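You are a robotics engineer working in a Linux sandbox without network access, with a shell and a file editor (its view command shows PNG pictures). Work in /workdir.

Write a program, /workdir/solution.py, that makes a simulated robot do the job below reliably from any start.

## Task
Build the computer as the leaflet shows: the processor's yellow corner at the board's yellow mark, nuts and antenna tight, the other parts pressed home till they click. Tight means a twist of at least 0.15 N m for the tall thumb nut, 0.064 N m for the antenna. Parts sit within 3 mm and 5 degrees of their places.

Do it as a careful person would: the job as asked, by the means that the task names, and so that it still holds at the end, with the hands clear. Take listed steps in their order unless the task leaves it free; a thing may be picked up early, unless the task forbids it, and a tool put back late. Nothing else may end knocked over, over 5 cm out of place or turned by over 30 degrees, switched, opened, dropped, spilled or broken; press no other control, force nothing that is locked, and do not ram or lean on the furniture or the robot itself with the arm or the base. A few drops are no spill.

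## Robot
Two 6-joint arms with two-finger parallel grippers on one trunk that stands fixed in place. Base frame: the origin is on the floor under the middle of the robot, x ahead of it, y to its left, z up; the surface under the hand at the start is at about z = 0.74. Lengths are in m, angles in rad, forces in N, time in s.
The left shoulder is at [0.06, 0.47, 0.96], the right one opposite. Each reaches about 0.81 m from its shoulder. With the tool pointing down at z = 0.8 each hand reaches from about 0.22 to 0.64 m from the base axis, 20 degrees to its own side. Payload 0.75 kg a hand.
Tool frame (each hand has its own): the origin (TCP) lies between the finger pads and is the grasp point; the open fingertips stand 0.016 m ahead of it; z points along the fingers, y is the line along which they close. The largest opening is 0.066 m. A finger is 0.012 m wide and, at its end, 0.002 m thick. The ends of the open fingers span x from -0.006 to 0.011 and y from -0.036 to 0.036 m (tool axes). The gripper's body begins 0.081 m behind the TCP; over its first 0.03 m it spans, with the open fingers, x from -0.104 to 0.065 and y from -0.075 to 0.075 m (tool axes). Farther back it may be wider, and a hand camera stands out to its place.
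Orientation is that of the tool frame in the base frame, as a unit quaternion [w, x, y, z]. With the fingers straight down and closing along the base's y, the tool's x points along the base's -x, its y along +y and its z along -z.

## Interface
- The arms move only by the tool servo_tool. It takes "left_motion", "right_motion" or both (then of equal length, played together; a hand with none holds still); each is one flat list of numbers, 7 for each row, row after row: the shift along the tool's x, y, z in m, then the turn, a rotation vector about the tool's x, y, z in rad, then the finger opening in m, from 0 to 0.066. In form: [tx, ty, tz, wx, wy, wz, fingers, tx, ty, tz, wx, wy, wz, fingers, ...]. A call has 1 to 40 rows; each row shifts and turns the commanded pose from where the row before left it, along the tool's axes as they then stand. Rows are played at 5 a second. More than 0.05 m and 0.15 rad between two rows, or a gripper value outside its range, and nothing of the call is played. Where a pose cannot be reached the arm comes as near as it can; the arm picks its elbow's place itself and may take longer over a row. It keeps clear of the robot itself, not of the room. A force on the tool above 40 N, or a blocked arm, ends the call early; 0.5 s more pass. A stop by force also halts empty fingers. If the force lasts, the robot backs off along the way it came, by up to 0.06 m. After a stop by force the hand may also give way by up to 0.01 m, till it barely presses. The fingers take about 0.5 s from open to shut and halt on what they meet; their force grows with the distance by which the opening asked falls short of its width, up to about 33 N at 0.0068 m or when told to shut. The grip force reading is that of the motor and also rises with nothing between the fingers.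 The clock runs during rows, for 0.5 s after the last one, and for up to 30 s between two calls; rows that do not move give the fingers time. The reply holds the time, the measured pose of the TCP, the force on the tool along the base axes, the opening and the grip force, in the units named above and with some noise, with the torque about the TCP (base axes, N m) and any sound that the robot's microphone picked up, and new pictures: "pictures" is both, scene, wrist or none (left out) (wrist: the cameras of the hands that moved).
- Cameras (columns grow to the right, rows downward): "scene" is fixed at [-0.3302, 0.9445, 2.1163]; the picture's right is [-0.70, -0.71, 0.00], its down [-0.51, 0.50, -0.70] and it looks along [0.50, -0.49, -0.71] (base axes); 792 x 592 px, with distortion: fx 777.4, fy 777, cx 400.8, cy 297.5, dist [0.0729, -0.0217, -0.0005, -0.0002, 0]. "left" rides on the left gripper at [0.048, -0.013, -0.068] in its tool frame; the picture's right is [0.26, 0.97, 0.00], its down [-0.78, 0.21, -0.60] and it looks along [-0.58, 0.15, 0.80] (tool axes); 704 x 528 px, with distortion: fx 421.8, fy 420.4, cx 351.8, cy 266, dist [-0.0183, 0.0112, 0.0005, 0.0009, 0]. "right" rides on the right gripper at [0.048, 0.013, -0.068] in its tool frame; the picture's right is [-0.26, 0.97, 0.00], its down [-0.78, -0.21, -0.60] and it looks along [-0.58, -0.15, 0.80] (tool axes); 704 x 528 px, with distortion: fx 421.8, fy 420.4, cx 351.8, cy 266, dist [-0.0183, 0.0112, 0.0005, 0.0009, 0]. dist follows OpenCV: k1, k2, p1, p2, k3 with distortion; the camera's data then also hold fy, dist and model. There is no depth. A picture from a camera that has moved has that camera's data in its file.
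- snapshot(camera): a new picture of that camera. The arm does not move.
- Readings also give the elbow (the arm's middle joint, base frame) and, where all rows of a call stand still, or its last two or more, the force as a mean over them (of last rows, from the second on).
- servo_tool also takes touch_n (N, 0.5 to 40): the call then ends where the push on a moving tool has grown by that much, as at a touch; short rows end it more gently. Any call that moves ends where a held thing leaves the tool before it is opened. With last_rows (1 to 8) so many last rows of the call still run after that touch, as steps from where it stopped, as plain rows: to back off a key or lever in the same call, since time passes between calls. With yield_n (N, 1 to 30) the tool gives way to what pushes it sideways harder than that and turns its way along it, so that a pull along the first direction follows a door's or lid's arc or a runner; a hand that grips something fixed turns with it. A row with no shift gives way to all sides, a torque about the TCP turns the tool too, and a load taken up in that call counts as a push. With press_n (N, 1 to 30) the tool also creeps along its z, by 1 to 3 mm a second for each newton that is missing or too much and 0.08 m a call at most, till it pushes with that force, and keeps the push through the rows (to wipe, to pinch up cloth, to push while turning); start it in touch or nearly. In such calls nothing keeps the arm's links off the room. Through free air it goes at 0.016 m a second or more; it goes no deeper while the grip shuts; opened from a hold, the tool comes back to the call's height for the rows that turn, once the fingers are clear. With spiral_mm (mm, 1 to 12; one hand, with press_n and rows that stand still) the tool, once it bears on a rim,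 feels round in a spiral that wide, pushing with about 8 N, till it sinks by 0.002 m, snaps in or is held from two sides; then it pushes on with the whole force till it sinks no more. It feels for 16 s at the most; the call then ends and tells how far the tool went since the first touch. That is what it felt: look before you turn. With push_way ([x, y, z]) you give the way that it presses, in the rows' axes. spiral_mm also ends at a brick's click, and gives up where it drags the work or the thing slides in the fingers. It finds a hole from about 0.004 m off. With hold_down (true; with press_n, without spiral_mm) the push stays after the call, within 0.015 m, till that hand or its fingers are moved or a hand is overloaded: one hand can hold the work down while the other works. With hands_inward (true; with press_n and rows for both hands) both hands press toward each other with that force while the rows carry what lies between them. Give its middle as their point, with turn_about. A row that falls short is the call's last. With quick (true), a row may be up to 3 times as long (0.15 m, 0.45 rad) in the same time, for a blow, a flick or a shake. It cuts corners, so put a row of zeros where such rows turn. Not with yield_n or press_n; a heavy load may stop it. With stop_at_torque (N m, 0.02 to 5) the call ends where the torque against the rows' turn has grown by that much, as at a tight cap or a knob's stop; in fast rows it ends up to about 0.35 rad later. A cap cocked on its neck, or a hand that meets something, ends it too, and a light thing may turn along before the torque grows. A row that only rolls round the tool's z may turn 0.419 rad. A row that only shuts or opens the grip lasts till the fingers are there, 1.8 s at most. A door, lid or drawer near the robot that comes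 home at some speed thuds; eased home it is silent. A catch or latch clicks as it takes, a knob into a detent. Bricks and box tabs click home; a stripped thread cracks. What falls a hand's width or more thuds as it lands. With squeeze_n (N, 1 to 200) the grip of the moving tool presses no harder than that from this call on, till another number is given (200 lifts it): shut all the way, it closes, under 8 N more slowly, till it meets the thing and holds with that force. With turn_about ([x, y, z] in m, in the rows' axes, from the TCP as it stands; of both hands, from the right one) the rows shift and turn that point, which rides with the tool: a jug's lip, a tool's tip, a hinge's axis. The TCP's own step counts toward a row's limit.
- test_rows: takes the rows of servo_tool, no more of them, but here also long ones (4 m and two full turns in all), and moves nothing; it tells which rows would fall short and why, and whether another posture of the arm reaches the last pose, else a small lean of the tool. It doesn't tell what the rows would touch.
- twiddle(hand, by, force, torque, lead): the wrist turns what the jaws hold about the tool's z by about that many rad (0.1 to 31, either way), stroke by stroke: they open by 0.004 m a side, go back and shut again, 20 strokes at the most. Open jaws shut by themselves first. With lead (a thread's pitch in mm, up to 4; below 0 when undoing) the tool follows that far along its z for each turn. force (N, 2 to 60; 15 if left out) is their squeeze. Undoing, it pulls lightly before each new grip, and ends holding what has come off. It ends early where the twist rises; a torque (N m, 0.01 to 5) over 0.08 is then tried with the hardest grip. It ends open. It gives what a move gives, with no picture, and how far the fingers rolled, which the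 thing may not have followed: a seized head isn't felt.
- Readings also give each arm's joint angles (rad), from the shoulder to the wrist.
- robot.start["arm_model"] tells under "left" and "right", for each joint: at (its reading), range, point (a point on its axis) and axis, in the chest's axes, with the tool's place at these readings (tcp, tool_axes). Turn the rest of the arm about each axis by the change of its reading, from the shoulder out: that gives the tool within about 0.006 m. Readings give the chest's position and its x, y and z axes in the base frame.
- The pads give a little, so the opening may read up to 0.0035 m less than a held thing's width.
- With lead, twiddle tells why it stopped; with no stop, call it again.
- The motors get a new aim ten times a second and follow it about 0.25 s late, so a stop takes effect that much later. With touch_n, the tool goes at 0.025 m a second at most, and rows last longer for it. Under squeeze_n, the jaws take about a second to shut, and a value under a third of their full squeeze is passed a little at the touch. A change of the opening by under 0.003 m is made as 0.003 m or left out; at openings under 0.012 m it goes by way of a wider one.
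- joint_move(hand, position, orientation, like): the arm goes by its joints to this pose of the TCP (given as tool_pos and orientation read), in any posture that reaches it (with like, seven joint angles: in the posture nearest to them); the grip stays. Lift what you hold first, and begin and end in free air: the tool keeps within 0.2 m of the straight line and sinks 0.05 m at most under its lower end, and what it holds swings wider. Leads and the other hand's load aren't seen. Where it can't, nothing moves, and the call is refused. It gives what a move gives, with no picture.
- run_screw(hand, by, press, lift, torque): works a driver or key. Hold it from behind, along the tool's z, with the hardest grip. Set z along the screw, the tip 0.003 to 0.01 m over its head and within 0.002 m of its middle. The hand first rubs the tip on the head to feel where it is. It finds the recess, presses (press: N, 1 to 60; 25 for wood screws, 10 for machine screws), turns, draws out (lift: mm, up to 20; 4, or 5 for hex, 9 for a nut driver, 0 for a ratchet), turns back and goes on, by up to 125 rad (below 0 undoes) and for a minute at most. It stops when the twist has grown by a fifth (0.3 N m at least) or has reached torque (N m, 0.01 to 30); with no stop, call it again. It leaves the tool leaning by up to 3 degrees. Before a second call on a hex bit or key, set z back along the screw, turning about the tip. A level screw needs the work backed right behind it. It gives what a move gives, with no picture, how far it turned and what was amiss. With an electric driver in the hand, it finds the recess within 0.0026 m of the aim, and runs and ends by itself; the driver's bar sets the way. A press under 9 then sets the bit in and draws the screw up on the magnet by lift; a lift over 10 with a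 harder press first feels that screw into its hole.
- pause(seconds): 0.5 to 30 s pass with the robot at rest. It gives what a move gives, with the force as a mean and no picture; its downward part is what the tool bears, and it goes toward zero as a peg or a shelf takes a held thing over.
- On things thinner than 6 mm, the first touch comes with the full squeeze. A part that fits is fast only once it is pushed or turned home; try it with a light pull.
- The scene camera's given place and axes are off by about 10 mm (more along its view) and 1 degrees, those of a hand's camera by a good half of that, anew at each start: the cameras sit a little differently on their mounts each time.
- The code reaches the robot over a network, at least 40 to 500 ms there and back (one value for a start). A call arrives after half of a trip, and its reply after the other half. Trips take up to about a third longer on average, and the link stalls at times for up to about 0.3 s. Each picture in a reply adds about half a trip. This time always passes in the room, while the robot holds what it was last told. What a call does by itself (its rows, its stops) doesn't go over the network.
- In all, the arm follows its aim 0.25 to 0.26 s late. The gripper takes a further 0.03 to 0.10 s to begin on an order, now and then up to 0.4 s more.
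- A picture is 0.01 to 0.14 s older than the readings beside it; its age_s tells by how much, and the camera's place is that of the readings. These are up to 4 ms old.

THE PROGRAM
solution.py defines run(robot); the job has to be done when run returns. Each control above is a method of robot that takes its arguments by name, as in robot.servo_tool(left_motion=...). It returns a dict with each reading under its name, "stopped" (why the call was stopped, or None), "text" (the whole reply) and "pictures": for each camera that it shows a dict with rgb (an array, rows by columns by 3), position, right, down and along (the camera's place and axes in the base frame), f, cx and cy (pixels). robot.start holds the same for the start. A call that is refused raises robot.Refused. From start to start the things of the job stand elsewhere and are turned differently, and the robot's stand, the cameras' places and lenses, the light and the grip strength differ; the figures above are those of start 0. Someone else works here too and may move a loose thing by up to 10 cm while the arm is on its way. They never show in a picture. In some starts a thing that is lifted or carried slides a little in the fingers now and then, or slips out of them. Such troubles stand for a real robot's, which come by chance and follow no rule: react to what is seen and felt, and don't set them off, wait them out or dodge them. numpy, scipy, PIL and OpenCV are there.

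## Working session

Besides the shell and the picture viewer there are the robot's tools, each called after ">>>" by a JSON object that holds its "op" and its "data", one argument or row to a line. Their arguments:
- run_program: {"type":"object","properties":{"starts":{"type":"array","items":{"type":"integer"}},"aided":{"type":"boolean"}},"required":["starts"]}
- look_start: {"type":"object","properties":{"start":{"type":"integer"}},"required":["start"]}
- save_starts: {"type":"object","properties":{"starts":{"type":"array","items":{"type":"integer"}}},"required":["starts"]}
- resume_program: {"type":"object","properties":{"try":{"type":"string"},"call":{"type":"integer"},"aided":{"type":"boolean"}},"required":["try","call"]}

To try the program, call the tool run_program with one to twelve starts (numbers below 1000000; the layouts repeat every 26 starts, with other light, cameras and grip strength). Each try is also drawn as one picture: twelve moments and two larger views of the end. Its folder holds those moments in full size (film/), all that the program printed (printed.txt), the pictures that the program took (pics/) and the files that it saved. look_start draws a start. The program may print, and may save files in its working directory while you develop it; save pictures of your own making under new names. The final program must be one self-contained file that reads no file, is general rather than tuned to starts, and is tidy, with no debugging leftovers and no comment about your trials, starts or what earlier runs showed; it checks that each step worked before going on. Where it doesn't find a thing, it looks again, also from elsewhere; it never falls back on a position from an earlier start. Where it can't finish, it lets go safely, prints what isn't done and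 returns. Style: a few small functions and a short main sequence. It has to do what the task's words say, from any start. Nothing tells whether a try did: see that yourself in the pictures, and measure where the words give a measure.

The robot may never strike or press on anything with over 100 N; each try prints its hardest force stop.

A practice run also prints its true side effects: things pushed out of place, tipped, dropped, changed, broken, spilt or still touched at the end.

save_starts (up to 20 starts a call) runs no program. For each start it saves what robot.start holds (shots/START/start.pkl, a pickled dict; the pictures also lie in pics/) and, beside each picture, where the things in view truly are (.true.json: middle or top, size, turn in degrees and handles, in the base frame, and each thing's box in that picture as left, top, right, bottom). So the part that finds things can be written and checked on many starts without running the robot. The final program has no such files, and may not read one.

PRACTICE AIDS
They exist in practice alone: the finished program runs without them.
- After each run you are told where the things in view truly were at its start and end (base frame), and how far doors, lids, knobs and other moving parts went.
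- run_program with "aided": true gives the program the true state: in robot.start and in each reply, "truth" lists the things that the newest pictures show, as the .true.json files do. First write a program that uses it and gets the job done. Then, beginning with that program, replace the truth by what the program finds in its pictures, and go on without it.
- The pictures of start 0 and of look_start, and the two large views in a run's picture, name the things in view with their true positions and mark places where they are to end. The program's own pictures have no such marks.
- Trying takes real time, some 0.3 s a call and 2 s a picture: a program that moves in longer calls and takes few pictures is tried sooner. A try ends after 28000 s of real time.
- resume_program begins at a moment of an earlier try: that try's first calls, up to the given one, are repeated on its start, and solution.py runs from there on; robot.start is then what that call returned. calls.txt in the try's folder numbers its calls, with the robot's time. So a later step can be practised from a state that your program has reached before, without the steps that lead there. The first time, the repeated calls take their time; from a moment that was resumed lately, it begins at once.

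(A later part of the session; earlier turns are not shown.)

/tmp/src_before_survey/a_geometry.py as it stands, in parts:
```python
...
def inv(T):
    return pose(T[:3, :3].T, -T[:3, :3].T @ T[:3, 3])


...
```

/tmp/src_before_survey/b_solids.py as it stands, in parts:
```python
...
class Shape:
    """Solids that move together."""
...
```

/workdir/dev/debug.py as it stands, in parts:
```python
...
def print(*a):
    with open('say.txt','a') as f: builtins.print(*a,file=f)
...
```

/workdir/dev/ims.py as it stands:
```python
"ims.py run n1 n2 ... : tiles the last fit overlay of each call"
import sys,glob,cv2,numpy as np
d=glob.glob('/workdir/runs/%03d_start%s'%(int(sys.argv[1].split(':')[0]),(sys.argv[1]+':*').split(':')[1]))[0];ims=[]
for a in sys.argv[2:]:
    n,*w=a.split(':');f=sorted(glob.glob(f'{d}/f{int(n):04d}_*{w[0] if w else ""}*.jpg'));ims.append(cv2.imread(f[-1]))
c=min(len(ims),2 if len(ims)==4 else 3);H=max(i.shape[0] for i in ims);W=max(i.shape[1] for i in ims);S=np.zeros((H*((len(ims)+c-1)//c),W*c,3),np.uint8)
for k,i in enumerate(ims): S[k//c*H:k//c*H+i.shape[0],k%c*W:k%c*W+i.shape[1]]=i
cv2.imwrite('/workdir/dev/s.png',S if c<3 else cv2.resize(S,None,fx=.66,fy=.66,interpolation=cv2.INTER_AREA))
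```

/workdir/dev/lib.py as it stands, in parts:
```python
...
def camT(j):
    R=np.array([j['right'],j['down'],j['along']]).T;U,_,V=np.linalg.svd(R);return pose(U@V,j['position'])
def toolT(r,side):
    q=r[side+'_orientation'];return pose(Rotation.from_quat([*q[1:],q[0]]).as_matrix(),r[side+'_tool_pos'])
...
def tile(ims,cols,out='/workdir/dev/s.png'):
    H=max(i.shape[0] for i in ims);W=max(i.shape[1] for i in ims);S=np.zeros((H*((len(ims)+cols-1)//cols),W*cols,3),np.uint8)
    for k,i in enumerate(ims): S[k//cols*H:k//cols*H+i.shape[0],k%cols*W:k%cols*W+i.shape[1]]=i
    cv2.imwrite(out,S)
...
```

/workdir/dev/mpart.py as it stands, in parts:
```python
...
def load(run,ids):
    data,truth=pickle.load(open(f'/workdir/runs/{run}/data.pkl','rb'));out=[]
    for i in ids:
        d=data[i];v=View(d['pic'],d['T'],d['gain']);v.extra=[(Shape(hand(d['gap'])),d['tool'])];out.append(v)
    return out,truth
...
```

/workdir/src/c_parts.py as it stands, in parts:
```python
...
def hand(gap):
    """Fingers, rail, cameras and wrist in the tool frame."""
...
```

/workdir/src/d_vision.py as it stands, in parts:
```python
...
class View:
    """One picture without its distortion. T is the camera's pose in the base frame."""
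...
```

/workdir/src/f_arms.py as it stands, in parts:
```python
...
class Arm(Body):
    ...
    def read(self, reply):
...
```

View /workdir/dev/s.png

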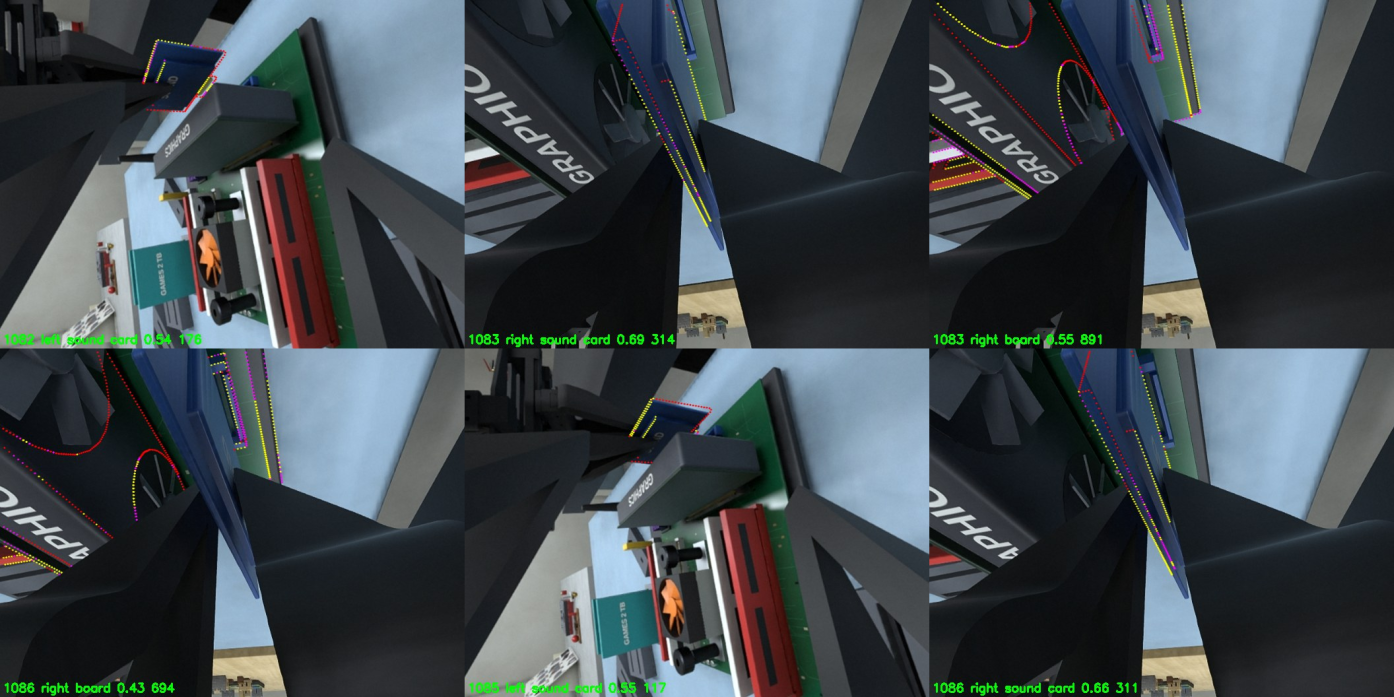

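```bash
cd /workdir && for s in 67 29 38 50 35 34 31 46; do echo "== $s"; awk '/===== sound card/{f=1} f' runs/035_start$s/say.txt | grep -E "sound card|>|travel|mishap" | grep -v "0.0 0 u" | head -24 | cut -c1-175; done
```

```text
== 67
   . ===== sound card
   . left travel [0.3  0.46 1.02] spare 0.007 1
   . right travel [ 0.645 -0.322  0.845] spare 0.0067 3
   . fit 982 right sound card 0.46 304 u 2.2 [-0.3 -0.1  0.1  0.5 -1.  -1.8]
   . right travel [ 0.664 -0.3    0.845] spare 0.0031 1
   . fit 1002 right sound card 0.41 319 u 1.5 [-0.5 -0.1 -0.  -0.  -0.5 -1.2]
== kept 1011 picked sound card t 1749.8
   . right travel [0.245 0.075 0.843] spare 0.0051 4
   . left travel [0.205 0.216 0.929] spare 0.007 1
   . fit 1014 left sound card 0.58 203 u 0.9 [ 0.6 -0.9  0.7 -0.2 -0.3  0.3]
   . fit 1014 left sound card 0.7 183 u 1.7 [-2.4  3.5  1.2  1.8  2.5  1.3]
   . fit 1015 right sound card 0.51 401 u 2.4 [ 0.9 -2.2 -1.1 -1.4 -0.7 -1. ]
  > 1015 [ 5.5 -1.5 32.2 -0.8 -1.8  0. ] [ 4.8  0.5 31.1 -0.6  0.1 -0.3] [0.71 0.57 0.7  0.51] F [-1.1 -0.7  3.3] true z 51 [ 0.1  0.2 -1.1] 2
   . fit 1017 left sound card 0.54 198 u 0.5 [ 0.1  0.1  0.1  0.2 -0.1  0.2]
   . fit 1017 left sound card 0.59 200 u 0.8 [-0.5  2.6  0.3  1.8  0.4  1. ]
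   . fit 1018 right sound card 0.49 401 u 1.0 [-0.  -0.6 -0.3 -0.5  0.1 -0.5]
   . fit 1018 right sound card 0.66 423 u 3.3 [-0.2  1.7 -3.3 -0.6  2.2 -0.5]
  > 1018 [ 1.9  0.7 13.2  0.2  0.  -0.1] [ 0.9  2.3  9.  -0.2  2.3 -0.5] [0.73 0.53 0.54 0.66] F [0.8 1.4 3.3] true z 33 [ 1.1  1.8 -4.2] 2
   . fit 1023 left sound card 0.47 208 u 0.5 [-0.  -0.2 -0.1 -0.2 -0.   0.2]
   . fit 1023 left sound card 0.6 208 u 1.5 [-0.3  2.3  0.8  4.3 -0.2  2.4]
   . fit 1024 right sound card 0.57 421 u 1.8 [ 0.2 -3.  -0.4 -2.1 -0.  -1. ]
   . fit 1024 right sound card 0.68 412 u 1.7 [ 0.5  0.3 -1.3 -3.9  0.2 -2.2]
  > 1024 [-1.1 -1.   8.6 -0.3  0.4 -0.4] [-0.7  2.3  9.3  0.2  0.4 -0.1] [0.72 0.56 0.6  0.68] F [ 3.7  6.7 -6.1] true z 34 [ 1.8  4.5 -4.8] 4
   . fit 1030 left sound card 0.47 191 u 0.7 [ 0.1 -0.2 -0.1 -0.2 -0.2  0.2]
== 29
   . ===== sound card
   . left travel [0.3  0.46 1.02] spare 0.007 1
   . right travel [ 0.568 -0.269  0.848] spare 0.007 4
   . fit 1050 right sound card 0.79 281 u 1.2 [-0.5  0.2  0.4 -0.6  0.5 -0.1]
   . right travel [ 0.612 -0.281  0.849] spare 0.0046 1
   . fit 1069 right sound card 0.8 258 u 0.5 [-0.2 -0.2  0.1  0.   0.2  0. ]
== kept 1078 picked sound card t 2112.5
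   . right travel [0.252 0.083 0.84 ] spare 0.0046 4
   . left travel [0.346 0.19  0.933] spare 0.007 1
   . fit 1081 left sound card 0.49 173 u 0.6 [ 0.3  0.8  0.1  0.6 -0.5  0.1]
   . fit 1081 left sound card 0.5 174 u 0.3 [-0.5  1.3  0.1  1.   0.3 -0.3]
   . fit 1082 right sound card 0.59 223 u 1.6 [-0.3  0.4 -0.3  0.5  0.8 -0.1]
   . fit 1082 right sound card 0.58 286 u 1.9 [-1.3  2.5 -0.  -3.5  1.9 -1.1]
  > 1082 [ 3.5 -2.5 38.7 -0.  -1.7 -0.2] [ 3.3 -1.6 37.4  1.1 -1.4 -0.5] [0.61 0.56 0.49 0.59] F [-0.5 -0.7  2.5] true z 56 [ 0.9 -0.5 -0.1] 2
   . fit 1084 left sound card 0.31 140 u 0.4 [-0.1  0.1  0.2  0.1  0.   0. ]
   . fit 1084 left sound card 0.31 140 u 0.2 [-0.3 -0.2  0.4 -0.2  0.3  0.2]
   . fit 1085 right sound card 0.68 276 u 2.7 [-1.3 -0.4  0.2 -0.3  1.4 -0.1]
  > 1085 [ 0.9  1.7  8.9 -0.1 -0.   0.1] [-0.2  2.7  9.2 -0.5  1.4 -0.4] [0.63 0.41 0.   0.68] F [ -5.8 -12.3   1. ] true z 28 [-0.4 -1.3 -0.3] 1
   . fit 1090 left sound card 0.4 146 u 0.4 [-0.1  0.3  0.1  0.2 -0.   0.1]
   . fit 1090 left sound card 0.4 140 u 0.4 [ 0.2 -1.   0.2 -0.2 -0.2  0.4]
   . fit 1091 right sound card 0.62 274 u 0.5 [-0.2 -0.1  0.1 -0.   0.2 -0.1]
   . fit 1091 right sound card 0.61 270 u 1.5 [-0.2  5.6  0.1 -0.5  0.2 -0.2]
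  > 1091 [ 0.8  1.9 11.4  0.3 -0.1  0. ] [ 0.6  2.  12.4  0.6 -0.   0.4] [0.63 0.41 0.4  0.62] F [ 3.3  5.7 -4.5] true z 31 [-0.4  0.1  0.9] 2
   . fit 1097 left sound card 0.33 136 u 0.4 [-0.   0.4 -0.1  0.3  0.   0.1]
== 38
   . ===== sound card
   . left travel [0.3  0.46 1.02] spare 0.007 1
   . right travel [ 0.624 -0.234  0.845] spare 0.0004 3
   . fit 944 right sound card 0.44 316 u 0.4 [-0.1 -0.1 -0.2 -0.1  0.1  0.1]
== kept 952 picked sound card t 2018.3
   . right travel [0.291 0.122 0.847] spare 0.0053 5
   . left travel [0.218 0.191 0.843] spare -0.0136 8
   . left travel [0.218 0.191 0.843] spare 0.0083 1
   . left travel [0.218 0.191 0.843] spare 0.0084 1
956 mishap the left arm does not get through
== kept 956 mishap  t 2032.6
   . right travel [0.291 0.122 0.847] spare 0.0054 1
   . left travel [0.24 0.25 0.92] spare 0.0061 1
   . left travel [0.24 0.25 0.92] spare 0.007 1
   . left travel [0.24 0.25 0.92] spare 0.007 1
965 mishap the left arm does not get through
== kept 965 mishap  t 2049.7
   . right travel [0.291 0.122 0.847] spare 0.0054 1
   . left travel [0.24 0.25 0.92] spare 0.007 1
   . fit 973 left sound card 0.78 180 u 2.6 [-1.8  0.3  2.   1.2  1.8  1.1]
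   . fit 974 right sound card 0.41 322 u 1.3 [ 0.  -0.7 -0.2 -0.4 -0.2 -0.6]
  > 974 [-0.4  4.2 40.9  0.9 -0.1  0. ] [-0.9  3.7 41.1  1.6  1.8 -0.1] [0.76 0.57 0.78 0.41] F [-3.  -6.2  0.8] true z 60 [-4.1 -0.   0.3] 1
   . fit 976 left sound card 0.73 160 u 1.1 [-0.4  0.  -0.   0.1  0.2  0.3]
   . fit 977 right sound card 0.33 316 u 0.8 [ 0.3 -0.4 -0.1 -0.2 -0.2 -0.3]
== 50
   . ===== sound card
   . left travel [0.3  0.46 1.02] spare 0.007 1
   . right travel [ 0.565 -0.24   0.846] spare 0.007 4
   . fit 997 right sound card 0.49 323 u 1.0 [-0.3 -0.1 -0.2 -0.4 -0.3 -0.5]
== kept 1005 picked sound card t 1772.1
   . right travel [0.285 0.164 0.842] spare 0.0045 5
   . left travel [0.234 0.292 0.925] spare 0.007 1
   . fit 1008 left sound card 0.78 171 u 2.8 [-2.2 -0.8  1.3  1.3  1.6  0.9]
   . fit 1009 right sound card 0.5 333 u 2.0 [ 0.6 -0.4  0.4 -0.8 -0.3 -0.7]
  > 1009 [ 7.3  0.5 34.7 -0.5 -1.3 -0.3] [ 5.5 -1.8 35.5 -0.2 -0.  -0.1] [0.78 0.37 0.78 0.5 ] F [-1.1 -1.3  2.7] true z 55 [ 2.9 -3.4 -0.1] 2
   . fit 1011 left sound card 0.75 157 u 1.8 [-0.7 -0.3 -0.1  0.2  0.3  0.4]
   . fit 1012 right sound card 0.46 330 u 1.8 [ 0.6 -0.8 -0.2 -1.1 -0.4 -0.5]
  > 1012 [ 4.6 -1.2 13.3 -0.1 -0.2 -0.5] [ 4.1 -3.5 12.  -1.  -0.3 -0.6] [0.78 0.46 0.75 0.46] F [1.4 2.  3.3] true z 32 [ 2.5 -3.5 -0.7] 2
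   . fit 1017 left sound card 0.71 156 u 0.9 [-0.3  0.3  0.   0.4  0.3  0. ]
   . fit 1018 right sound card 0.46 334 u 1.1 [ 0.1 -0.8  0.1 -0.9 -0.1 -0.1]
  > 1018 [-1.1 -1.1  6.9 -0.5  0.2 -0.2] [-0.9 -1.   6.7 -1.   0.4 -0.1] [0.77 0.39 0.71 0.46] F [ -5.4 -12.4   2. ] true z 27 [ 2.6 -3.6 -1. ] 1
   . fit 1024 left sound card 0.65 156 u 0.7 [-0.3  0.3 -0.1  0.2 -0.   0.2]
   . fit 1024 left sound card 0.68 156 u 0.7 [-0.4  1.7 -0.3  1.5  0.3  1. ]
   . fit 1025 right sound card 0.55 343 u 1.5 [-0.1 -1.3 -0.2 -1.2  0.3 -0.2]
  > 1025 [ 2.2  2.1  7.1  0.7 -0.5  0.2] [ 1.7  1.   6.4 -0.3 -0.1  0.2] [0.74 0.45 0.65 0.55] F [ -5.7 -11.8   5.4] true z 26 [ 3.2 -5.1 -1.3] 2
   . fit 1027 left sound card 0.63 134 u 1.9 [ 0.5  0.9  0.4  0.7 -0.  -0.3]
   . fit 1027 left sound card 0.77 139 u 0.9 [-0.9  4.9  1.1  4.1  0.9  0.2]
   . fit 1028 right sound card 0.38 331 u 3.2 [ 1.3 -2.   0.5 -2.3 -1.4 -1. ]
  > 1028 [-0.9 -2.8 -0.3  0.1  0.4  2. ] [-0.9  0.1  1.1  1.9  0.   1.3] [0.75 0.35 0.77 0.38] F [ -8.6 -12.7  13.1] true z 20 [ 2.8 -3.  -1.6] 2
== 35
   . ===== sound card
   . left travel [0.3  0.46 1.02] spare -0.0089 8
   . right travel [ 0.603 -0.263  0.843] spare 0.007 4
   . fit 1000 right sound card 0.42 375 u 0.7 [-0.3 -0.1 -0.2  0.4  0.2 -0.1]
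   . right travel [ 0.625 -0.266  0.847] spare 0.0034 1
   . fit 1017 right sound card 0.86 281 u 1.6 [-0.3  0.  -0.1 -0.3  1.1  1.1]
== kept 1028 picked sound card t 2030.4
   . right travel [0.296 0.125 0.841] spare 0.0001 4
   . left travel [0.206 0.175 0.863] spare -0.017 8
   . fit 1031 left sound card 0.74 260 u 0.8 [ 1.   0.1  0.   0.6 -0.4 -0.4]
   . fit 1032 right sound card 0.42 290 u 1.9 [ 0.2  0.5  0.2 -0.4  0.3  0.1]
  > 1032 [ 6.1 -2.2 34.9 -0.6 -1.4  0.2] [ 7.9 -0.  34.4 -0.5 -1.6 -0.9] [0.59 0.47 0.74 0.42] F [0.6 0.  2.1] true z 54 [-7.7  1.2 -0.8] 2
   . fit 1034 left sound card 0.69 240 u 1.5 [ 0.1 -0.4 -0.1  0.3 -0.1  0.1]
   . fit 1035 right sound card 0.42 286 u 1.5 [-0.1  0.7  0.1 -0.   0.2  0. ]
  > 1035 [ 0.4  2.6 15.   0.3 -0.2  0.1] [ 0.7  2.7 13.8  0.4 -0.  -0. ] [0.56 0.53 0.69 0.42] F [1.3 2.  2.8] true z 34 [-7.6  1.9 -0.3] 1
   . fit 1040 left sound card 0.64 225 u 1.4 [ 0.1 -0.2 -0.4  0.3 -0.1  0.3]
   . fit 1040 left sound card 0.64 224 u 0.5 [ 0.3 -0.2 -0.5  0.4 -0.1  0.2]
   . fit 1041 right sound card 0.43 280 u 1.2 [ 0.1  0.3  0.1 -0.2 -0.1 -0.1]
  > 1041 [-0.9 -1.   9.7 -0.4  0.1  0.3] [-0.   0.2  9.7 -0.3 -0.   0.6] [0.56 0.42 0.64 0.43] F [ -7.3 -14.8   1.8] true z 30 [-7.6  2.1 -0.4] 0
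   . fit 1047 left sound card 0.64 198 u 1.7 [-0.2 -0.7 -0.   0.2  0.2 -0. ]
   . fit 1047 left sound card 0.64 198 u 0.4 [-0.2 -0.7 -0.1  0.3  0.4 -0.1]
   . fit 1048 right sound card 0.48 244 u 1.2 [ 0.2  0.3 -0.1 -0.3 -0.3 -0. ]
  > 1048 [ 0.7  1.   3.5  0.  -0.   0.2] [ 0.4  0.7  3.2 -0.1 -0.1  0.2] [0.56 0.37 0.64 0.48] F [-1.  -0.8  4.2] true z 24 [-7.1  1.4 -0.9] 0
   . fit 1057 left sound card 0.61 267 u 2.5 [-0.2 -1.3  0.1  2.3 -0.1 -0.4]
== 34
   . ===== sound card
   . left travel [0.3  0.46 1.02] spare 0.007 1
   . right travel [ 0.592 -0.26   0.847] spare 0.0067 4
   . fit 1030 right sound card 0.63 329 u 0.6 [-0.1 -0.1 -0.2  0.4 -0.1  0. ]
   . right travel [ 0.625 -0.201  0.845] spare 0.0032 1
   . fit 1051 right sound card 0.52 329 u 1.4 [-0.1  0.1 -0.  -0.1  0.5  1.3]
== kept 1062 picked sound card t 1936.4
   . right travel [0.281 0.172 0.843] spare 0.0046 5
   . left travel [0.366 0.32  0.868] spare 0.007 1
   . fit 1065 left sound card 0.55 179 u 0.3 [-0.1  0.2  0.4  0.1  0.  -0.1]
   . fit 1065 left sound card 0.54 179 u 0.6 [ 1.1  1.5  0.8  0.1 -0.8 -0.3]
   . fit 1066 right sound card 0.61 412 u 2.6 [-1.4 -1.9 -0.2 -0.4  1.6 -0.1]
   . fit 1066 right sound card 0.65 414 u 2.9 [-1.7  2.  -2.2  0.3  3.5  0.1]
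  > 1066 [ 1.9 -1.2 34.7 -0.7 -1.1  0.5] [ 0.3 -4.8 33.5 -1.1  0.6  0.7] [0.51 0.49 0.55 0.61] F [-0.2 -0.5  2.4] true z 54 [-0.4  1.  -1. ] 1
   . fit 1068 left sound card 0.52 150 u 1.1 [-0.2  0.2  0.5  0.2 -0.1  0.1]
   . fit 1068 left sound card 0.55 149 u 0.4 [-0.3  1.   0.8 -0.1  0.2  0.3]
   . fit 1069 right sound card 0.61 411 u 1.6 [ 0.2 -0.1 -0.7  0.2 -0.1 -0.2]
   . fit 1069 right sound card 0.67 428 u 2.9 [-0.1  3.3 -2.4  0.2  1.9 -0.1]
  > 1069 [ 1.8 -1.  14.3  0.1  0.1 -0.3] [ 1.3 -1.6 11.6  0.4 -0.  -0.3] [0.5  0.4  0.52 0.61] F [-2.3 -4.7  3.5] true z 32 [-0.7  1.6 -0.9] 2
   . fit 1074 left sound card 0.51 152 u 0.7 [-0.1 -0.3  0.2 -0.3  0.  -0.1]
   . fit 1074 left sound card 0.54 154 u 0.4 [-0.4  0.6  0.4 -0.7  0.4  0. ]
   . fit 1075 right sound card 0.61 413 u 1.2 [-0.2 -0.8  0.  -0.7  0.3  0. ]
   . fit 1075 right sound card 0.62 415 u 0.3 [-0.2 -1.1  0.1 -0.8  0.3 -0. ]
  > 1075 [ 1.8  1.7 10.8  0.1 -0.3  0.1] [ 1.1  0.7 10.6 -0.9  0.   0.1] [0.49 0.44 0.51 0.61] F [-2.4 -4.4  1.5] true z 30 [-0.8  0.3 -0.9] 2
== 31
   . ===== sound card
   . left travel [0.3  0.46 1.02] spare 0.0059 1
   . right travel [ 0.581 -0.263  0.849] spare 0.007 4
   . fit 955 right sound card 0.6 343 u 1.4 [ 0.5 -0.1  0.4 -0.  -0.4 -0.7]
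   . right travel [ 0.61  -0.292  0.85 ] spare 0.0063 1
   . fit 976 right sound card 0.64 333 u 0.5 [-0.1 -0.3 -0.1 -0.3  0.1 -0. ]
== kept 988 picked sound card t 2106.5
   . right travel [0.251 0.085 0.841] spare 0.0035 4
   . left travel [0.366 0.21  0.873] spare 0.007 1
   . fit 991 left sound card 0.78 114 u 1.4 [-0.2  0.3  1.8  0.4 -0.1 -0.2]
   . fit 992 right sound card 0.48 408 u 1.8 [-1.  -0.6  0.5 -0.9  1.1 -0.1]
  > 992 [ 7.5  2.9 36.5 -0.7 -1.5 -0.3] [ 6.7  3.  37.9 -1.3 -0.4 -0.7] [0.59 0.7  0.78 0.48] F [-0.4 -1.8  2.9] true z 57 [ 5.8  4.  -1.1] 2
   . fit 994 left sound card 0.71 95 u 1.1 [-0.1  0.7  0.2  0.6 -0.   0.3]
   . fit 995 right sound card 0.46 399 u 0.4 [ 0.  -0.  -0.2  0.   0.  -0. ]
  > 995 [ 1.6 -3.6  7.1 -0.3 -0.2 -0.2] [ 1.8 -3.   7.1  0.4 -0.2  0.1] [0.58 0.37 0.71 0.46] F [ 5. 17. -3.] true z 27 [ 5.6  4.  -0.8] 2
   . fit 1000 left sound card 0.72 100 u 0.3 [ 0.   0.1  0.1  0.1 -0.   0. ]
   . fit 1001 right sound card 0.47 404 u 0.6 [ 0.2  0.  -0.1 -0.2 -0.1  0. ]
  > 1001 [-0.1  0.4  9.   0.4 -0.2  0.1] [ 0.   0.8  8.9  0.3 -0.4  0. ] [0.58 0.4  0.72 0.47] F [ -4.8 -14.7   0.3] true z 28 [ 5.8  4.6 -1.1] 2
   . fit 1007 left sound card 0.74 97 u 0.4 [-0.   0.3  0.   0.3  0.   0.1]
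   . fit 1008 right sound card 0.44 402 u 0.9 [-0.4  0.  -0.1  0.1  0.5 -0. ]
  > 1008 [-0.3  0.   6.   0.1 -0.1  0.2] [-0.7  0.2  5.8  0.6  0.3  0.3] [0.59 0.37 0.74 0.44] F [ -5.7 -13.9   8.6] true z 25 [ 5.4  4.  -1.2] 1
   . fit 1010 left sound card 0.73 91 u 0.5 [ 0.  -0.4  0.1 -0.3 -0.  -0.1]
   . fit 1011 right sound card 0.43 409 u 1.1 [-0.4 -0.4  0.1 -0.3  0.5 -0. ]
  > 1011 [-0.3  0.4  3.   0.6  0.5  0.5] [-0.9 -0.8  3.3  0.1  1.   0.3] [0.59 0.   0.73 0.43] F [0.7 4.1 2.2] true z 23 [ 5.7  3.6 -0.6] 0
== 46
   . ===== sound card
   . left travel [0.3  0.46 1.02] spare 0.007 1
   . right travel [ 0.59  -0.201  0.847] spare 0.007 4
   . fit 901 right sound card 0.58 399 u 1.0 [-0.5 -0.   0.1 -0.3  0.6  0. ]
== kept 909 picked sound card t 1578.8
   . right travel [0.303 0.148 0.843] spare 0.0007 4
   . left travel [0.215 0.198 0.855] spare -0.0151 8
   . fit 912 left sound card 0.78 259 u 1.8 [-0.5 -0.8  1.8  0.4  0.5 -0.4]
   . fit 913 right sound card 0.5 267 u 3.0 [-1.6 -0.3  0.4 -0.9  1.2  0.1]
  > 913 [ 3.9 -1.2 36.  -0.1 -1.   0.3] [ 1.7 -2.2 37.7 -0.6  0.4  0.2] [0.67 0.66 0.78 0.5 ] F [-0.8 -2.3  3. ] true z 57 [ 3.2 10.8 -0.1] 1
   . fit 915 left sound card 0.75 269 u 1.5 [ 0.2  0.6 -0.5  0.5 -0.3  0.2]
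   . fit 916 right sound card 0.56 266 u 1.2 [-0.4 -0.4  0.2 -0.5  0.4 -0.1]
  > 916 [ 1.9  0.3 15.3  0.3 -0.4 -0.4] [ 1.5  0.2 13.8  0.3 -0.3 -0.3] [0.67 0.58 0.75 0.56] F [0.8 2.2 3.3] true z 33 [ 2.2 10.6 -1.9] 2
   . fit 921 left sound card 0.76 265 u 1.0 [ 0.2 -0.2 -0.2  0.2 -0.1  0.1]
   . fit 922 right sound card 0.52 268 u 1.6 [-0.3 -0.8  0.  -1.1  0.2 -0. ]
  > 922 [-1.4 -0.3  6.6 -0.4  0.3  0. ] [-1.3 -1.7  6.5 -1.2  0.3  0.2] [0.65 0.43 0.76 0.52] F [ 7.  17.5 -5.1] true z 26 [ 2.3 11.1 -1.3] 1
   . fit 928 left sound card 0.72 261 u 1.1 [ 0.5  0.5  0.1  0.5 -0.3  0.1]
   . fit 929 right sound card 0.52 270 u 1.8 [-0.6 -0.4  0.3 -0.4  0.7 -0.4]
  > 929 [ 1.8  0.3  6.7  0.4 -0.3  0.3] [1.2 0.7 7.2 0.4 0.  0.2] [0.67 0.56 0.72 0.52] F [-3.5 -9.3  8.1] true z 26 [ 3.2 11.6 -0.6] 2
   . fit 931 left sound card 0.73 255 u 2.2 [ 0.6 -0.9  0.2 -1.2 -0.4  0. ]
   . fit 932 right sound card 0.5 272 u 1.6 [-0.3 -0.5  0.2 -0.9  0.   0. ]
  > 932 [ 1.9  3.   6.7  1.4 -0.3 -0.2] [ 1.9  1.9  7.  -0.8 -0.8 -0.1] [0.64 0.56 0.73 0.5 ] F [ -6.6 -13.3  11.8] true z 27 [ 2.9 11.3 -0.8] 2
   . fit 934 left sound card 0.75 255 u 1.2 [ 0.5 -0.2  0.1  0.1 -0.4  0.1]
   . fit 935 right sound card 0.52 270 u 1.1 [-0.4 -0.3  0.1 -0.4  0.3 -0.2]
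```

```bash
cd /workdir && python3 dev/ims.py 35:46 901:sound 913:sound 912:sound 916:sound; ls dev; ls runs/035_start46 | grep -v "^f0\|^f1\|^k" ; ls runs/035_start46/pics | tail -5
```

```text
ba0.py
base0.py
base1.py
bl.pkl
board.pkl
cal0.py
cal1.pkl
cal1.py
cal2.py
cam.py
debug.py
dry.py
ed.py
fake.py
fing.pkl
fing0.py
fing2.pkl
fr.py
fr2.py
fr3.py
ims.py
kin.py
lay.pkl
lay.py
lg.py
lib.py
lint.py
m
make.py
mboard.py
mboard2.py
mboard3.py
mfing.py
mpart.py
obs_board.pkl
p4.py
p5.py
pics.py
plan_plot.py
plot.py
reach0.py
refit.py
s.png
s2.png
say.sh
setup0.py
sheet.py
steps.py
t.py
t2.py
t3.sh
tcal.py
tcal2.py
world.py
x1.py
x10.py
x11.py
x12.py
x13.py
x2.py
x3.py
x4.py
x5.py
x6.py
x7.py
x8.py
x9.py
xa.py
xb.py
xp.py
calls.txt
film
film.png
log.pkl
pics
printed.txt
say.txt
solution.py
994_right.png
996_left.json
996_left.png
997_right.json
997_right.png
```

View /workdir/dev/s.png

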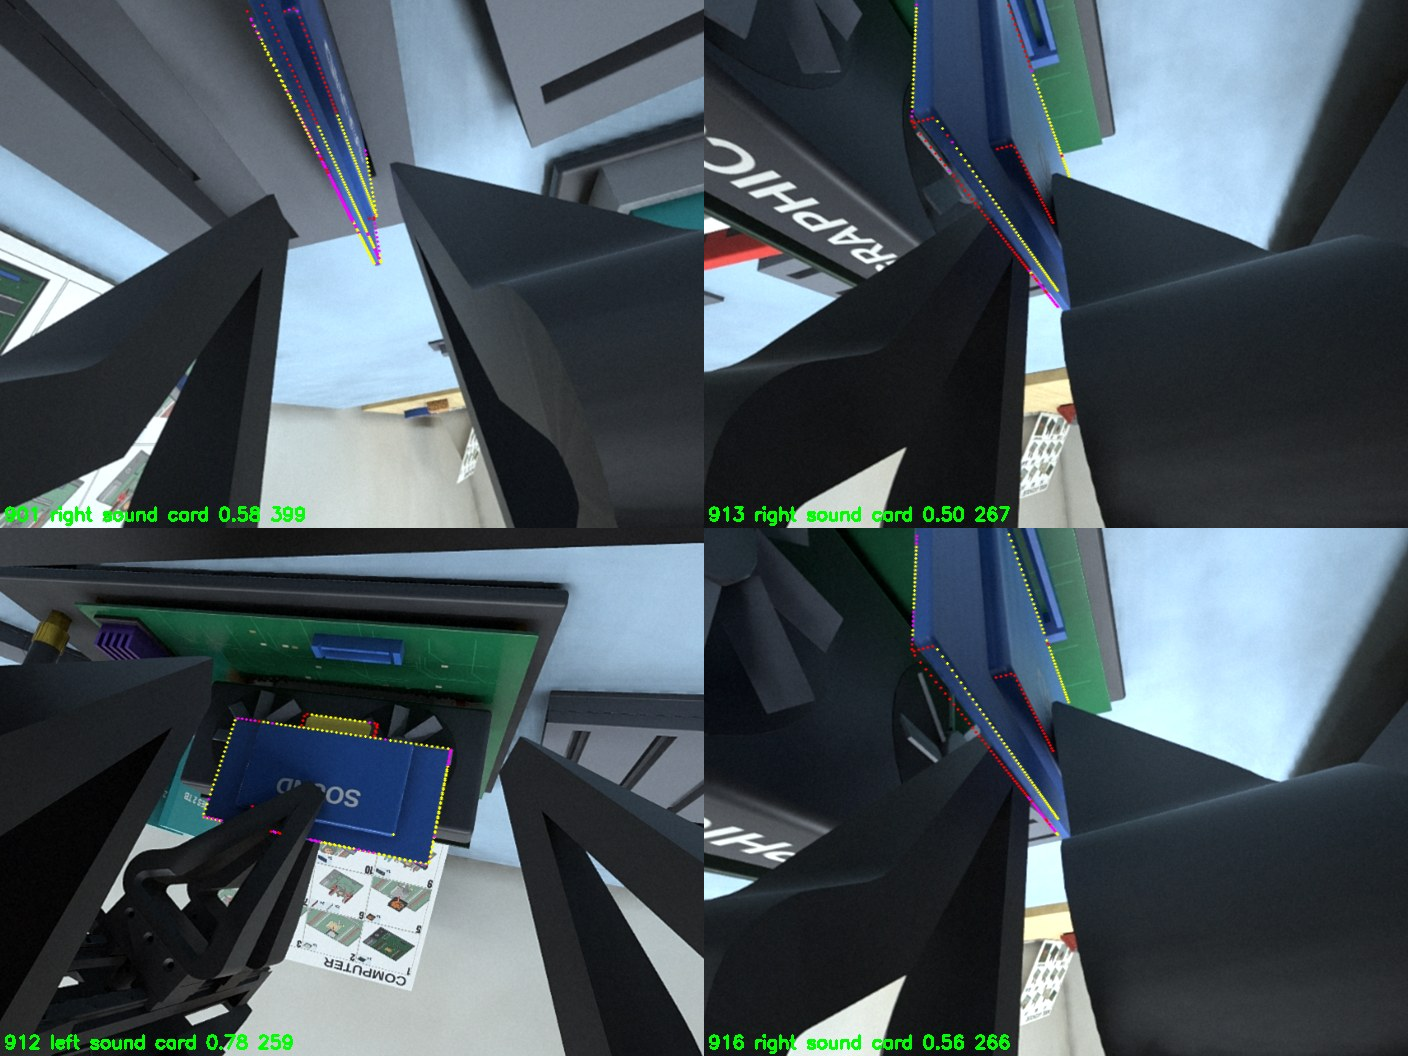

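```bash
cd /workdir && cat dev/mpart.py | head -80; cat dev/refit.py; python3 - <<'E'
import json,glob
f=sorted(glob.glob('/workdir/shots/*/pics/000_scene.true.json'))[0]
t=json.load(open(f))
t=t['things'] if isinstance(t,dict) else t
for x in t: print({k:v for k,v in x.items() if k in('name','size','centre','foot_top_z','tilt','yaw')})
E
```

```text
import sys
exec(open('/workdir/dev/lib.py').read())
import inspect
PAR={};CNT={}
def F(x):
    fr=sys._getframe(1)
    while fr.f_code.co_name.startswith('<'): fr=fr.f_back
    k=f'{fr.f_code.co_name}.{fr.f_lineno%100}.{fr.f_lasti}={x}'
    return PAR.setdefault(k,x)
def at(s,x=0,y=0,z=0): return [k.placed(shift(x*MM,y*MM,z*MM)) for k in s]
def tpose(truth,*words):
    ts=[t for t in truth if any(w in t['name'] if len(w)>6 or w!='cooler' else t['name']=='cooler' for w in words)]
    return on_table(*np.mean([t['centre'] for t in ts],0)[:2],(ts[0]['yaw']+90)*DEG)
def fitgroup(builder,views,T0,iters=8,free=spread(1.5,.5),first=spread(np.array([6,6,2]),np.array([.7,.7,2])),sig=3,show=2,cols=2,crop=True):
    def build(P):
        PAR.update(P);return [Shape(builder())]
    build({});P=dict(PAR);sh=build(P)[0];obs=[]
    for v in views:
        t0=getattr(v,'T0',T0)
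        T=search(v,[(sh,t0)]+v.extra,first)
        obs.append(dict(view=v,T=[T],extra=v.extra,free=lambda o:[free]))
    bundle(build,P,obs,iters,{k:sig for k in P},reach=(8,6,5,4,3,2.5,2,1.5))
    sh=build(P)[0];ims=[]
    for o in obs:
        v=o['view'];print((twist_of(inv(getattr(v,'T0',T0))@o['T'][0])/np.repeat([MM,DEG],3)).round(1))
        px=v.pixels(apply(inv(v.T)@o['T'][0],sh.corners));lo=np.clip(px.min(0)-25,0,v.size);hi=np.clip(px.max(0)+25,0,v.size)
        s=min(3,440/(hi-lo).max())
        ims.append(overlay(v,[(sh,o['T'][0])]+v.extra,[0],s,(*lo,*hi)))
    tile(ims,cols)
    # colours
    acc={}
    for o in obs:
        v=o['view'];g=np.stack(np.meshgrid(*[np.arange(2,n-2,2.) for n in v.size]),-1).reshape(-1,2)
        keys=sorted({tuple(s.colour) for s in sh.solids})
        near,col,own=render(v,[(sh,o['T'][0])]+v.extra,g)
        for k in keys:
            f=col.sum(1)/sum(k);m=(own==0)&(norm(col/f[:,None]-k,axis=1)<.01)&(f<=1.001)&(f>.5)
            if m.sum()>10: acc.setdefault(k,[]).append(np.median(v.rgb[np.int32(g[m,1]),np.int32(g[m,0])]/f[m,None],0))
    for k,a in acc.items(): print(np.int32(k),"seen",np.median(a,0).round(),end="; ")
    return obs
def load(run,ids):
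    data,truth=pickle.load(open(f'/workdir/runs/{run}/data.pkl','rb'));out=[]
    for i in ids:
        d=data[i];v=View(d['pic'],d['T'],d['gain']);v.extra=[(Shape(hand(d['gap'])),d['tool'])];out.append(v)
    return out,truth
def load5(ids):
    L=pickle.load(open('/workdir/runs/005_start0/log.pkl','rb'));L=[l for l in L if l['r'].get('pictures')]
    return L
"helpers: refit a model on the pictures of runs"
import glob,json
exec(open('/workdir/dev/mpart.py').read())
GAIN={}
def views(run,name,calls=None,cam=None):
    d=glob.glob(f'/workdir/runs/{run:03d}*')[0];D=pickle.load(open(d+'/log.pkl','rb'));out=[]
    for side in ('left','right'):
        if cam and cam!=side: continue
        ls=[l for l in D['log'] if l['args'].get('pictures')=='wrist' and side+'_motion' in l['args']]
        fs=sorted(glob.glob(f'{d}/pics/*_{side}.png'),key=lambda f:int(f.split('/')[-1].split('_')[0]))[-len(ls):] if ls else []
        for l,f in zip(ls,fs):
            fit=[x for x in D['fits'] if x['n']==l['n'] and x['cam']==side]
            mine=[x for x in fit if x['name']==name]
            if not mine or (calls and l['n'] not in calls): continue
            p=json.load(open(f[:-3]+'json'));p['rgb']=cv2.imread(f)[...,::-1]
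            ks=glob.glob(d+'/k*.pkl') or glob.glob('/workdir/runs/*_'+d.split('_')[-1]+'/k*.pkl');g=pickle.load(open(ks[0],'rb'))['gains'];g=g[sorted(g)[side=='right']]
            v=View(p,mine[-1]['T'],g);v.T0=mine[-1]['B'];v.n=l['n'];v.q=mine[-1]['share']
            mount=inv(toolT(l['r'],side))@camT(p)
            v.extra=[(Shape(hand(l['r'][side+'_finger_gap']+.002)),v.T@inv(mount))];v.fits={x['name']:v.T@inv(x['T'])@x['B'] for x in fit};out.append(v)
    return out
{'name': 'processor', 'centre': [0.683, 0.276, 0.759], 'size': [0.04, 0.04, 0.006], 'yaw': -75.0, 'tilt': 0, 'foot_top_z': [0.756, 0.762]}
{'name': 'cooler', 'centre': [0.758, 0.378, 0.754], 'size': [0.056, 0.112, 0.028], 'yaw': -78.0, 'tilt': 0, 'foot_top_z': [0.74, 0.768]}
{'name': 'tall thumb nut', 'centre': [0.635, 0.505, 0.76], 'size': [0.021, 0.021, 0.04], 'yaw': -124.0, 'tilt': 0, 'foot_top_z': [0.74, 0.78]}
{'name': 'tall thumb nut', 'centre': [0.45, 0.477, 0.76], 'size': [0.021, 0.021, 0.04], 'yaw': -79.0, 'tilt': 0, 'foot_top_z': [0.74, 0.78]}
{'name': 'cooler fan', 'centre': [0.634, 0.353, 0.748], 'size': [0.056, 0.056, 0.016], 'yaw': -94.0, 'tilt': 0, 'foot_top_z': [0.74, 0.756]}
{'name': 'red memory stick', 'centre': [0.468, 0.359, 0.763], 'size': [0.007, 0.133, 0.036], 'yaw': -99.0, 'tilt': 0, 'foot_top_z': [0.745, 0.781]}
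{'name': 'white memory stick', 'centre': [0.474, 0.396, 0.763], 'size': [0.007, 0.133, 0.036], 'yaw': -99.0, 'tilt': 0, 'foot_top_z': [0.745, 0.781]}
{'name': 'white memory stick', 'centre': [0.462, 0.321, 0.763], 'size': [0.007, 0.133, 0.036], 'yaw': -99.0, 'tilt': 0, 'foot_top_z': [0.745, 0.781]}
{'name': 'red memory stick', 'centre': [0.456, 0.284, 0.763], 'size': [0.007, 0.133, 0.036], 'yaw': -99.0, 'tilt': 0, 'foot_top_z': [0.745, 0.781]}
{'name': 'graphics card', 'centre': [0.71, -0.279, 0.782], 'size': [0.16, 0.027, 0.075], 'yaw': -95.0, 'tilt': 0, 'foot_top_z': [0.745, 0.82]}
{'name': 'sound card', 'centre': [0.661, -0.275, 0.773], 'size': [0.1, 0.008, 0.056], 'yaw': -95.0, 'tilt': 0, 'foot_top_z': [0.745, 0.801]}
{'name': 'teal drive', 'centre': [0.565, -0.153, 0.794], 'size': [0.008, 0.07, 0.1], 'yaw': -90.0, 'tilt': 0, 'foot_top_z': [0.744, 0.844]}
{'name': 'teal drive', 'centre': [0.565, -0.201, 0.794], 'size': [0.008, 0.07, 0.1], 'yaw': -90.0, 'tilt': 0, 'foot_top_z': [0.744, 0.844]}
{'name': 'purple heat sink', 'centre': [0.535, -0.275, 0.748], 'size': [0.022, 0.062, 0.016], 'yaw': -128.0, 'tilt': 0, 'foot_top_z': [0.74, 0.756]}
{'name': 'yellow flash stick', 'centre': [0.331, -0.16, 0.77], 'size': [0.019, 0.009, 0.052], 'yaw': -69.0, 'tilt': 0, 'foot_top_z': [0.744, 0.796]}
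{'name': 'antenna', 'centre': [0.352, -0.217, 0.801], 'size': [0.015, 0.015, 0.093], 'yaw': -69.0, 'tilt': 0, 'foot_top_z': [0.755, 0.848]}
```

```bash
cd /workdir && cat dev/lib.py | head -120; grep -l test_rows dev/*.py; grep -h -i -m3 "would\|test_rows" runs/00*/say.txt runs/00*/printed.txt 2>/dev/null | head
```

```text
import os,sys,pickle,time
SRC='/workdir/src/'
def source(*names): return ''.join(open(SRC+f).read() for f in sorted(os.listdir(SRC)) if f.endswith('.py') and (not names or f[0] in names))
def F(x): return x
def DEBUG(*a): pass
exec(source('a','b','c','d','e'))
np.set_printoptions(precision=3,suppress=True,linewidth=170)
def camT(j):
    R=np.array([j['right'],j['down'],j['along']]).T;U,_,V=np.linalg.svd(R);return pose(U@V,j['position'])
def toolT(r,side):
    q=r[side+'_orientation'];return pose(Rotation.from_quat([*q[1:],q[0]]).as_matrix(),r[side+'_tool_pos'])
def overlay(view,scene,idx,scale=2,crop=None):
    im=cv2.resize(np.clip(view.rgb[...,::-1],0,255).astype(np.uint8),None,fx=scale,fy=scale,interpolation=cv2.INTER_CUBIC)
    for i in idx:
        e=Edges(view,[scene[i]]+scene[:i]+scene[i+1:],4,3000)
        if not e.count: continue
        px,_=e.flow(view,inv(view.T)@scene[i][1]);d,g=e.match(view,px,2.5)
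        for p,dd,gg in zip(px,d,g):
            c=(0,255,255) if gg>.4 and abs(dd)<.6 else (255,0,255) if gg>.4 else (0,0,255)
            cv2.circle(im,tuple(np.round(((p+.5)*scale-.5)*16).astype(int)),14,c,-1,cv2.LINE_AA,4)
    if crop is not None: im=im[int(crop[1]*scale):int(crop[3]*scale),int(crop[0]*scale):int(crop[2]*scale)]
    return im
def tile(ims,cols,out='/workdir/dev/s.png'):
    H=max(i.shape[0] for i in ims);W=max(i.shape[1] for i in ims);S=np.zeros((H*((len(ims)+cols-1)//cols),W*cols,3),np.uint8)
    for k,i in enumerate(ims): S[k//cols*H:k//cols*H+i.shape[0],k%cols*W:k%cols*W+i.shape[1]]=i
    cv2.imwrite(out,S)
def bundle(build,P,obs,iters=6,sig=None,reach=(4,3,2.5,2,1.5,1.5),fixed=()):
    """build(P)->list of shapes; obs: list of dict(view, T=[pose per shape or None], extra=[(shape,T)], free=[6xk]) ; poses refined too"""
    ks=[k for k in P if k not in fixed];P0=dict(P)
    for it in range(iters):
        sh=build(P);dE=[]
        for k in ks:
            Q=dict(P);Q[k]+=0.01;dE.append([(b.edges-a.edges)/0.01 for a,b in zip(sh,build(Q))])
        s=np.array([(sig or {}).get(k,2.0) for k in ks]);H=np.diag(1/s**2);g=-np.array([P[k]-P0[k] for k in ks])/s**2;back=[];tot=[]
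        rc=reach[min(it,len(reach)-1)]
        for o in obs:
            v=o['view'];idx=[i for i,T in enumerate(o['T']) if T is not None]
            scene=[(sh[i],o['T'][i]) for i in idx]+o.get('extra',[])
            Jp=[];Jx=[];d=[];w=[];fr=o['free'](o)
            for n,i in enumerate(idx):
                e=Edges(v,[scene[n]]+scene[:n]+scene[n+1:],3,2500)
                if not e.count: continue
                px,fl=e.flow(v,inv(v.T)@o['T'][i]);dd,gg=e.match(v,px,rc)
                Jp.append(np.array([np.sum(fl[:,:3]*(D[i][e.ids,0]*(1-e.along[:,None])+D[i][e.ids,1]*e.along[:,None]),1) for D in dE]).T);Jx.append(fl@fr[i]);d.append(dd);w.append(gg/(1+(dd/(.45*rc))**2)**2)
            if not d: continue
            Jp,Jx,d,w=map(np.concatenate,(Jp,Jx,d,w));A=Jx.T@(Jx*w[:,None])+np.eye(Jx.shape[1]);B=Jx.T@(Jp*w[:,None]);c=Jx.T@(w*d)
            H+=Jp.T@(Jp*w[:,None])-B.T@np.linalg.solve(A,B);g+=Jp.T@(w*d)-B.T@np.linalg.solve(A,c);back.append((o,idx,fr,A,B,c));o['q']=round(float(np.mean(w)),2);tot.append(o['q'])
        dp=np.linalg.solve(H,g)
        for k,x in zip(ks,dp): P[k]+=x
        for o,idx,fr,A,B,c in back:
            u=np.linalg.solve(A,c-B@dp)
            for i in idx: o['T'][i]=moved(o['T'][i],fr[i]@u)
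    sd=np.sqrt(np.diag(np.linalg.inv(H)));print('q',tot)
    print(' '.join(f'{k}={P[k]:.2f}'+(f'(±{x:.1f})' if x>.15 else '') for k,x in zip(ks,sd)))
    return P
def masked_views(L):
    M={}
    for side in ('left','right'):
        ims=[l['r']['pictures'][side] for l in L if l['side']==side]
        if not ims: continue
        m=np.percentile([View(p,np.eye(4)).rgb.max(2) for p in ims],75,axis=0)<85
        M[side]=cv2.dilate(m.astype(np.uint8),np.ones((9,9)))>0
    out=[]
    for l in L:
        p=l['r']['pictures'][l['side']];v=View(p,camT(p));v.side=l['side'];v.l=l
        def inside(px,margin=4,v=v,m=M[l['side']]):
            ok=View.inside(v,px,margin);q=np.clip(np.round(px).astype(int),0,v.size-1);return ok&~m[q[...,1],q[...,0]]
        v.inside=inside;out.append(v)
    return out
dev/dry.py
dev/x2.py
{'stopped': None, 'text': 'left hand would fall short: row 1 (row 1: the arm is stretched; short by 0.211 m and 0.0 rad; no clear posture reaches the last pose from here)', 'left hand would fall short': 'row 1 (row 1: the arm is stretched; short by 0.211 m and 0.0 rad; no clear posture reaches the last pose from here)', 'pictures': {}}
  ! 43 servo_tool {} None ["left hand out of reach, approached as far as the arm can: row 27 (row 27: the arm would meet the robot's body; short by 0.03 m and 0.0 rad)"]
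  ! 75 servo_tool {} None ["right hand out of reach, approached as far as the arm can: row 37 (row 37: the arm would meet the robot's body; short by 0.016 m and 0.0 rad)"]
```

```bash
cd /workdir && cat > dev/refit2.py <<'E'
"helpers: refit a model on the pictures of runs (dir given)"
import glob,json
exec(open('/workdir/dev/mpart.py').read())
def views(run,start,name,calls=None,cam=None):
    d=f'/workdir/runs/{run:03d}_start{start}';D=pickle.load(open(d+'/log.pkl','rb'));out=[]
    for side in ('left','right'):
        if cam and cam!=side: continue
        ls=[l for l in D['log'] if l['args'].get('pictures')=='wrist' and side+'_motion' in l['args']]
        fs=sorted(glob.glob(f'{d}/pics/*_{side}.png'),key=lambda f:int(f.split('/')[-1].split('_')[0]))[-len(ls):] if ls else []
        for l,f in zip(ls,fs):
            fit=[x for x in D['fits'] if x['n']==l['n'] and x['cam']==side]
            mine=[x for x in fit if x['name']==name]
            if not mine or (calls and l['n'] not in calls): continue
            p=json.load(open(f[:-3]+'json'));p['rgb']=cv2.imread(f)[...,::-1]
            ks=glob.glob(d+'/k*.pkl');g=pickle.load(open(ks[0],'rb'))['gains'];g=g[sorted(g)[side=='right']]
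            v=View(p,mine[0]['T'],g);v.T0=mine[0]['B'];v.n=l['n'];v.q=mine[0]['share'];v.side=side;v.file=f
            mount=inv(toolT(l['r'],side))@camT(p)
            v.extra=[(Shape(hand(l['r'][side+'_finger_gap']+.002)),v.T@inv(mount))];v.fits={x['name']:v.T@inv(x['T'])@x['B'] for x in fit};out.append(v)
    return out
E
cat > dev/t.py <<'E'
exec(open('/workdir/dev/refit2.py').read())
ims=[]
for s,n,box_ in ((46,913,(150,0,420,330)),(39,1083,(150,0,480,400)),(67,1015,(150,0,480,400)),(46,912,(180,150,480,370))):
    v=views(35,s,'sound card',[n])[0]
    im=np.clip((v.rgb[...,::-1]/255)**.7*255,0,255).astype(np.uint8)[box_[1]:box_[3],box_[0]:box_[2]]
    k=min(690/im.shape[1],690/im.shape[0]);ims.append(cv2.resize(im,None,fx=k,fy=k,interpolation=cv2.INTER_CUBIC))
tile(ims,2)
E
python3 dev/t.py
```

```text
/workdir/dev/t.py:5: RuntimeWarning: invalid value encountered in power
  im=np.clip((v.rgb[...,::-1]/255)**.7*255,0,255).astype(np.uint8)[box_[1]:box_[3],box_[0]:box_[2]]
/workdir/dev/t.py:5: RuntimeWarning: invalid value encountered in cast
  im=np.clip((v.rgb[...,::-1]/255)**.7*255,0,255).astype(np.uint8)[box_[1]:box_[3],box_[0]:box_[2]]
```

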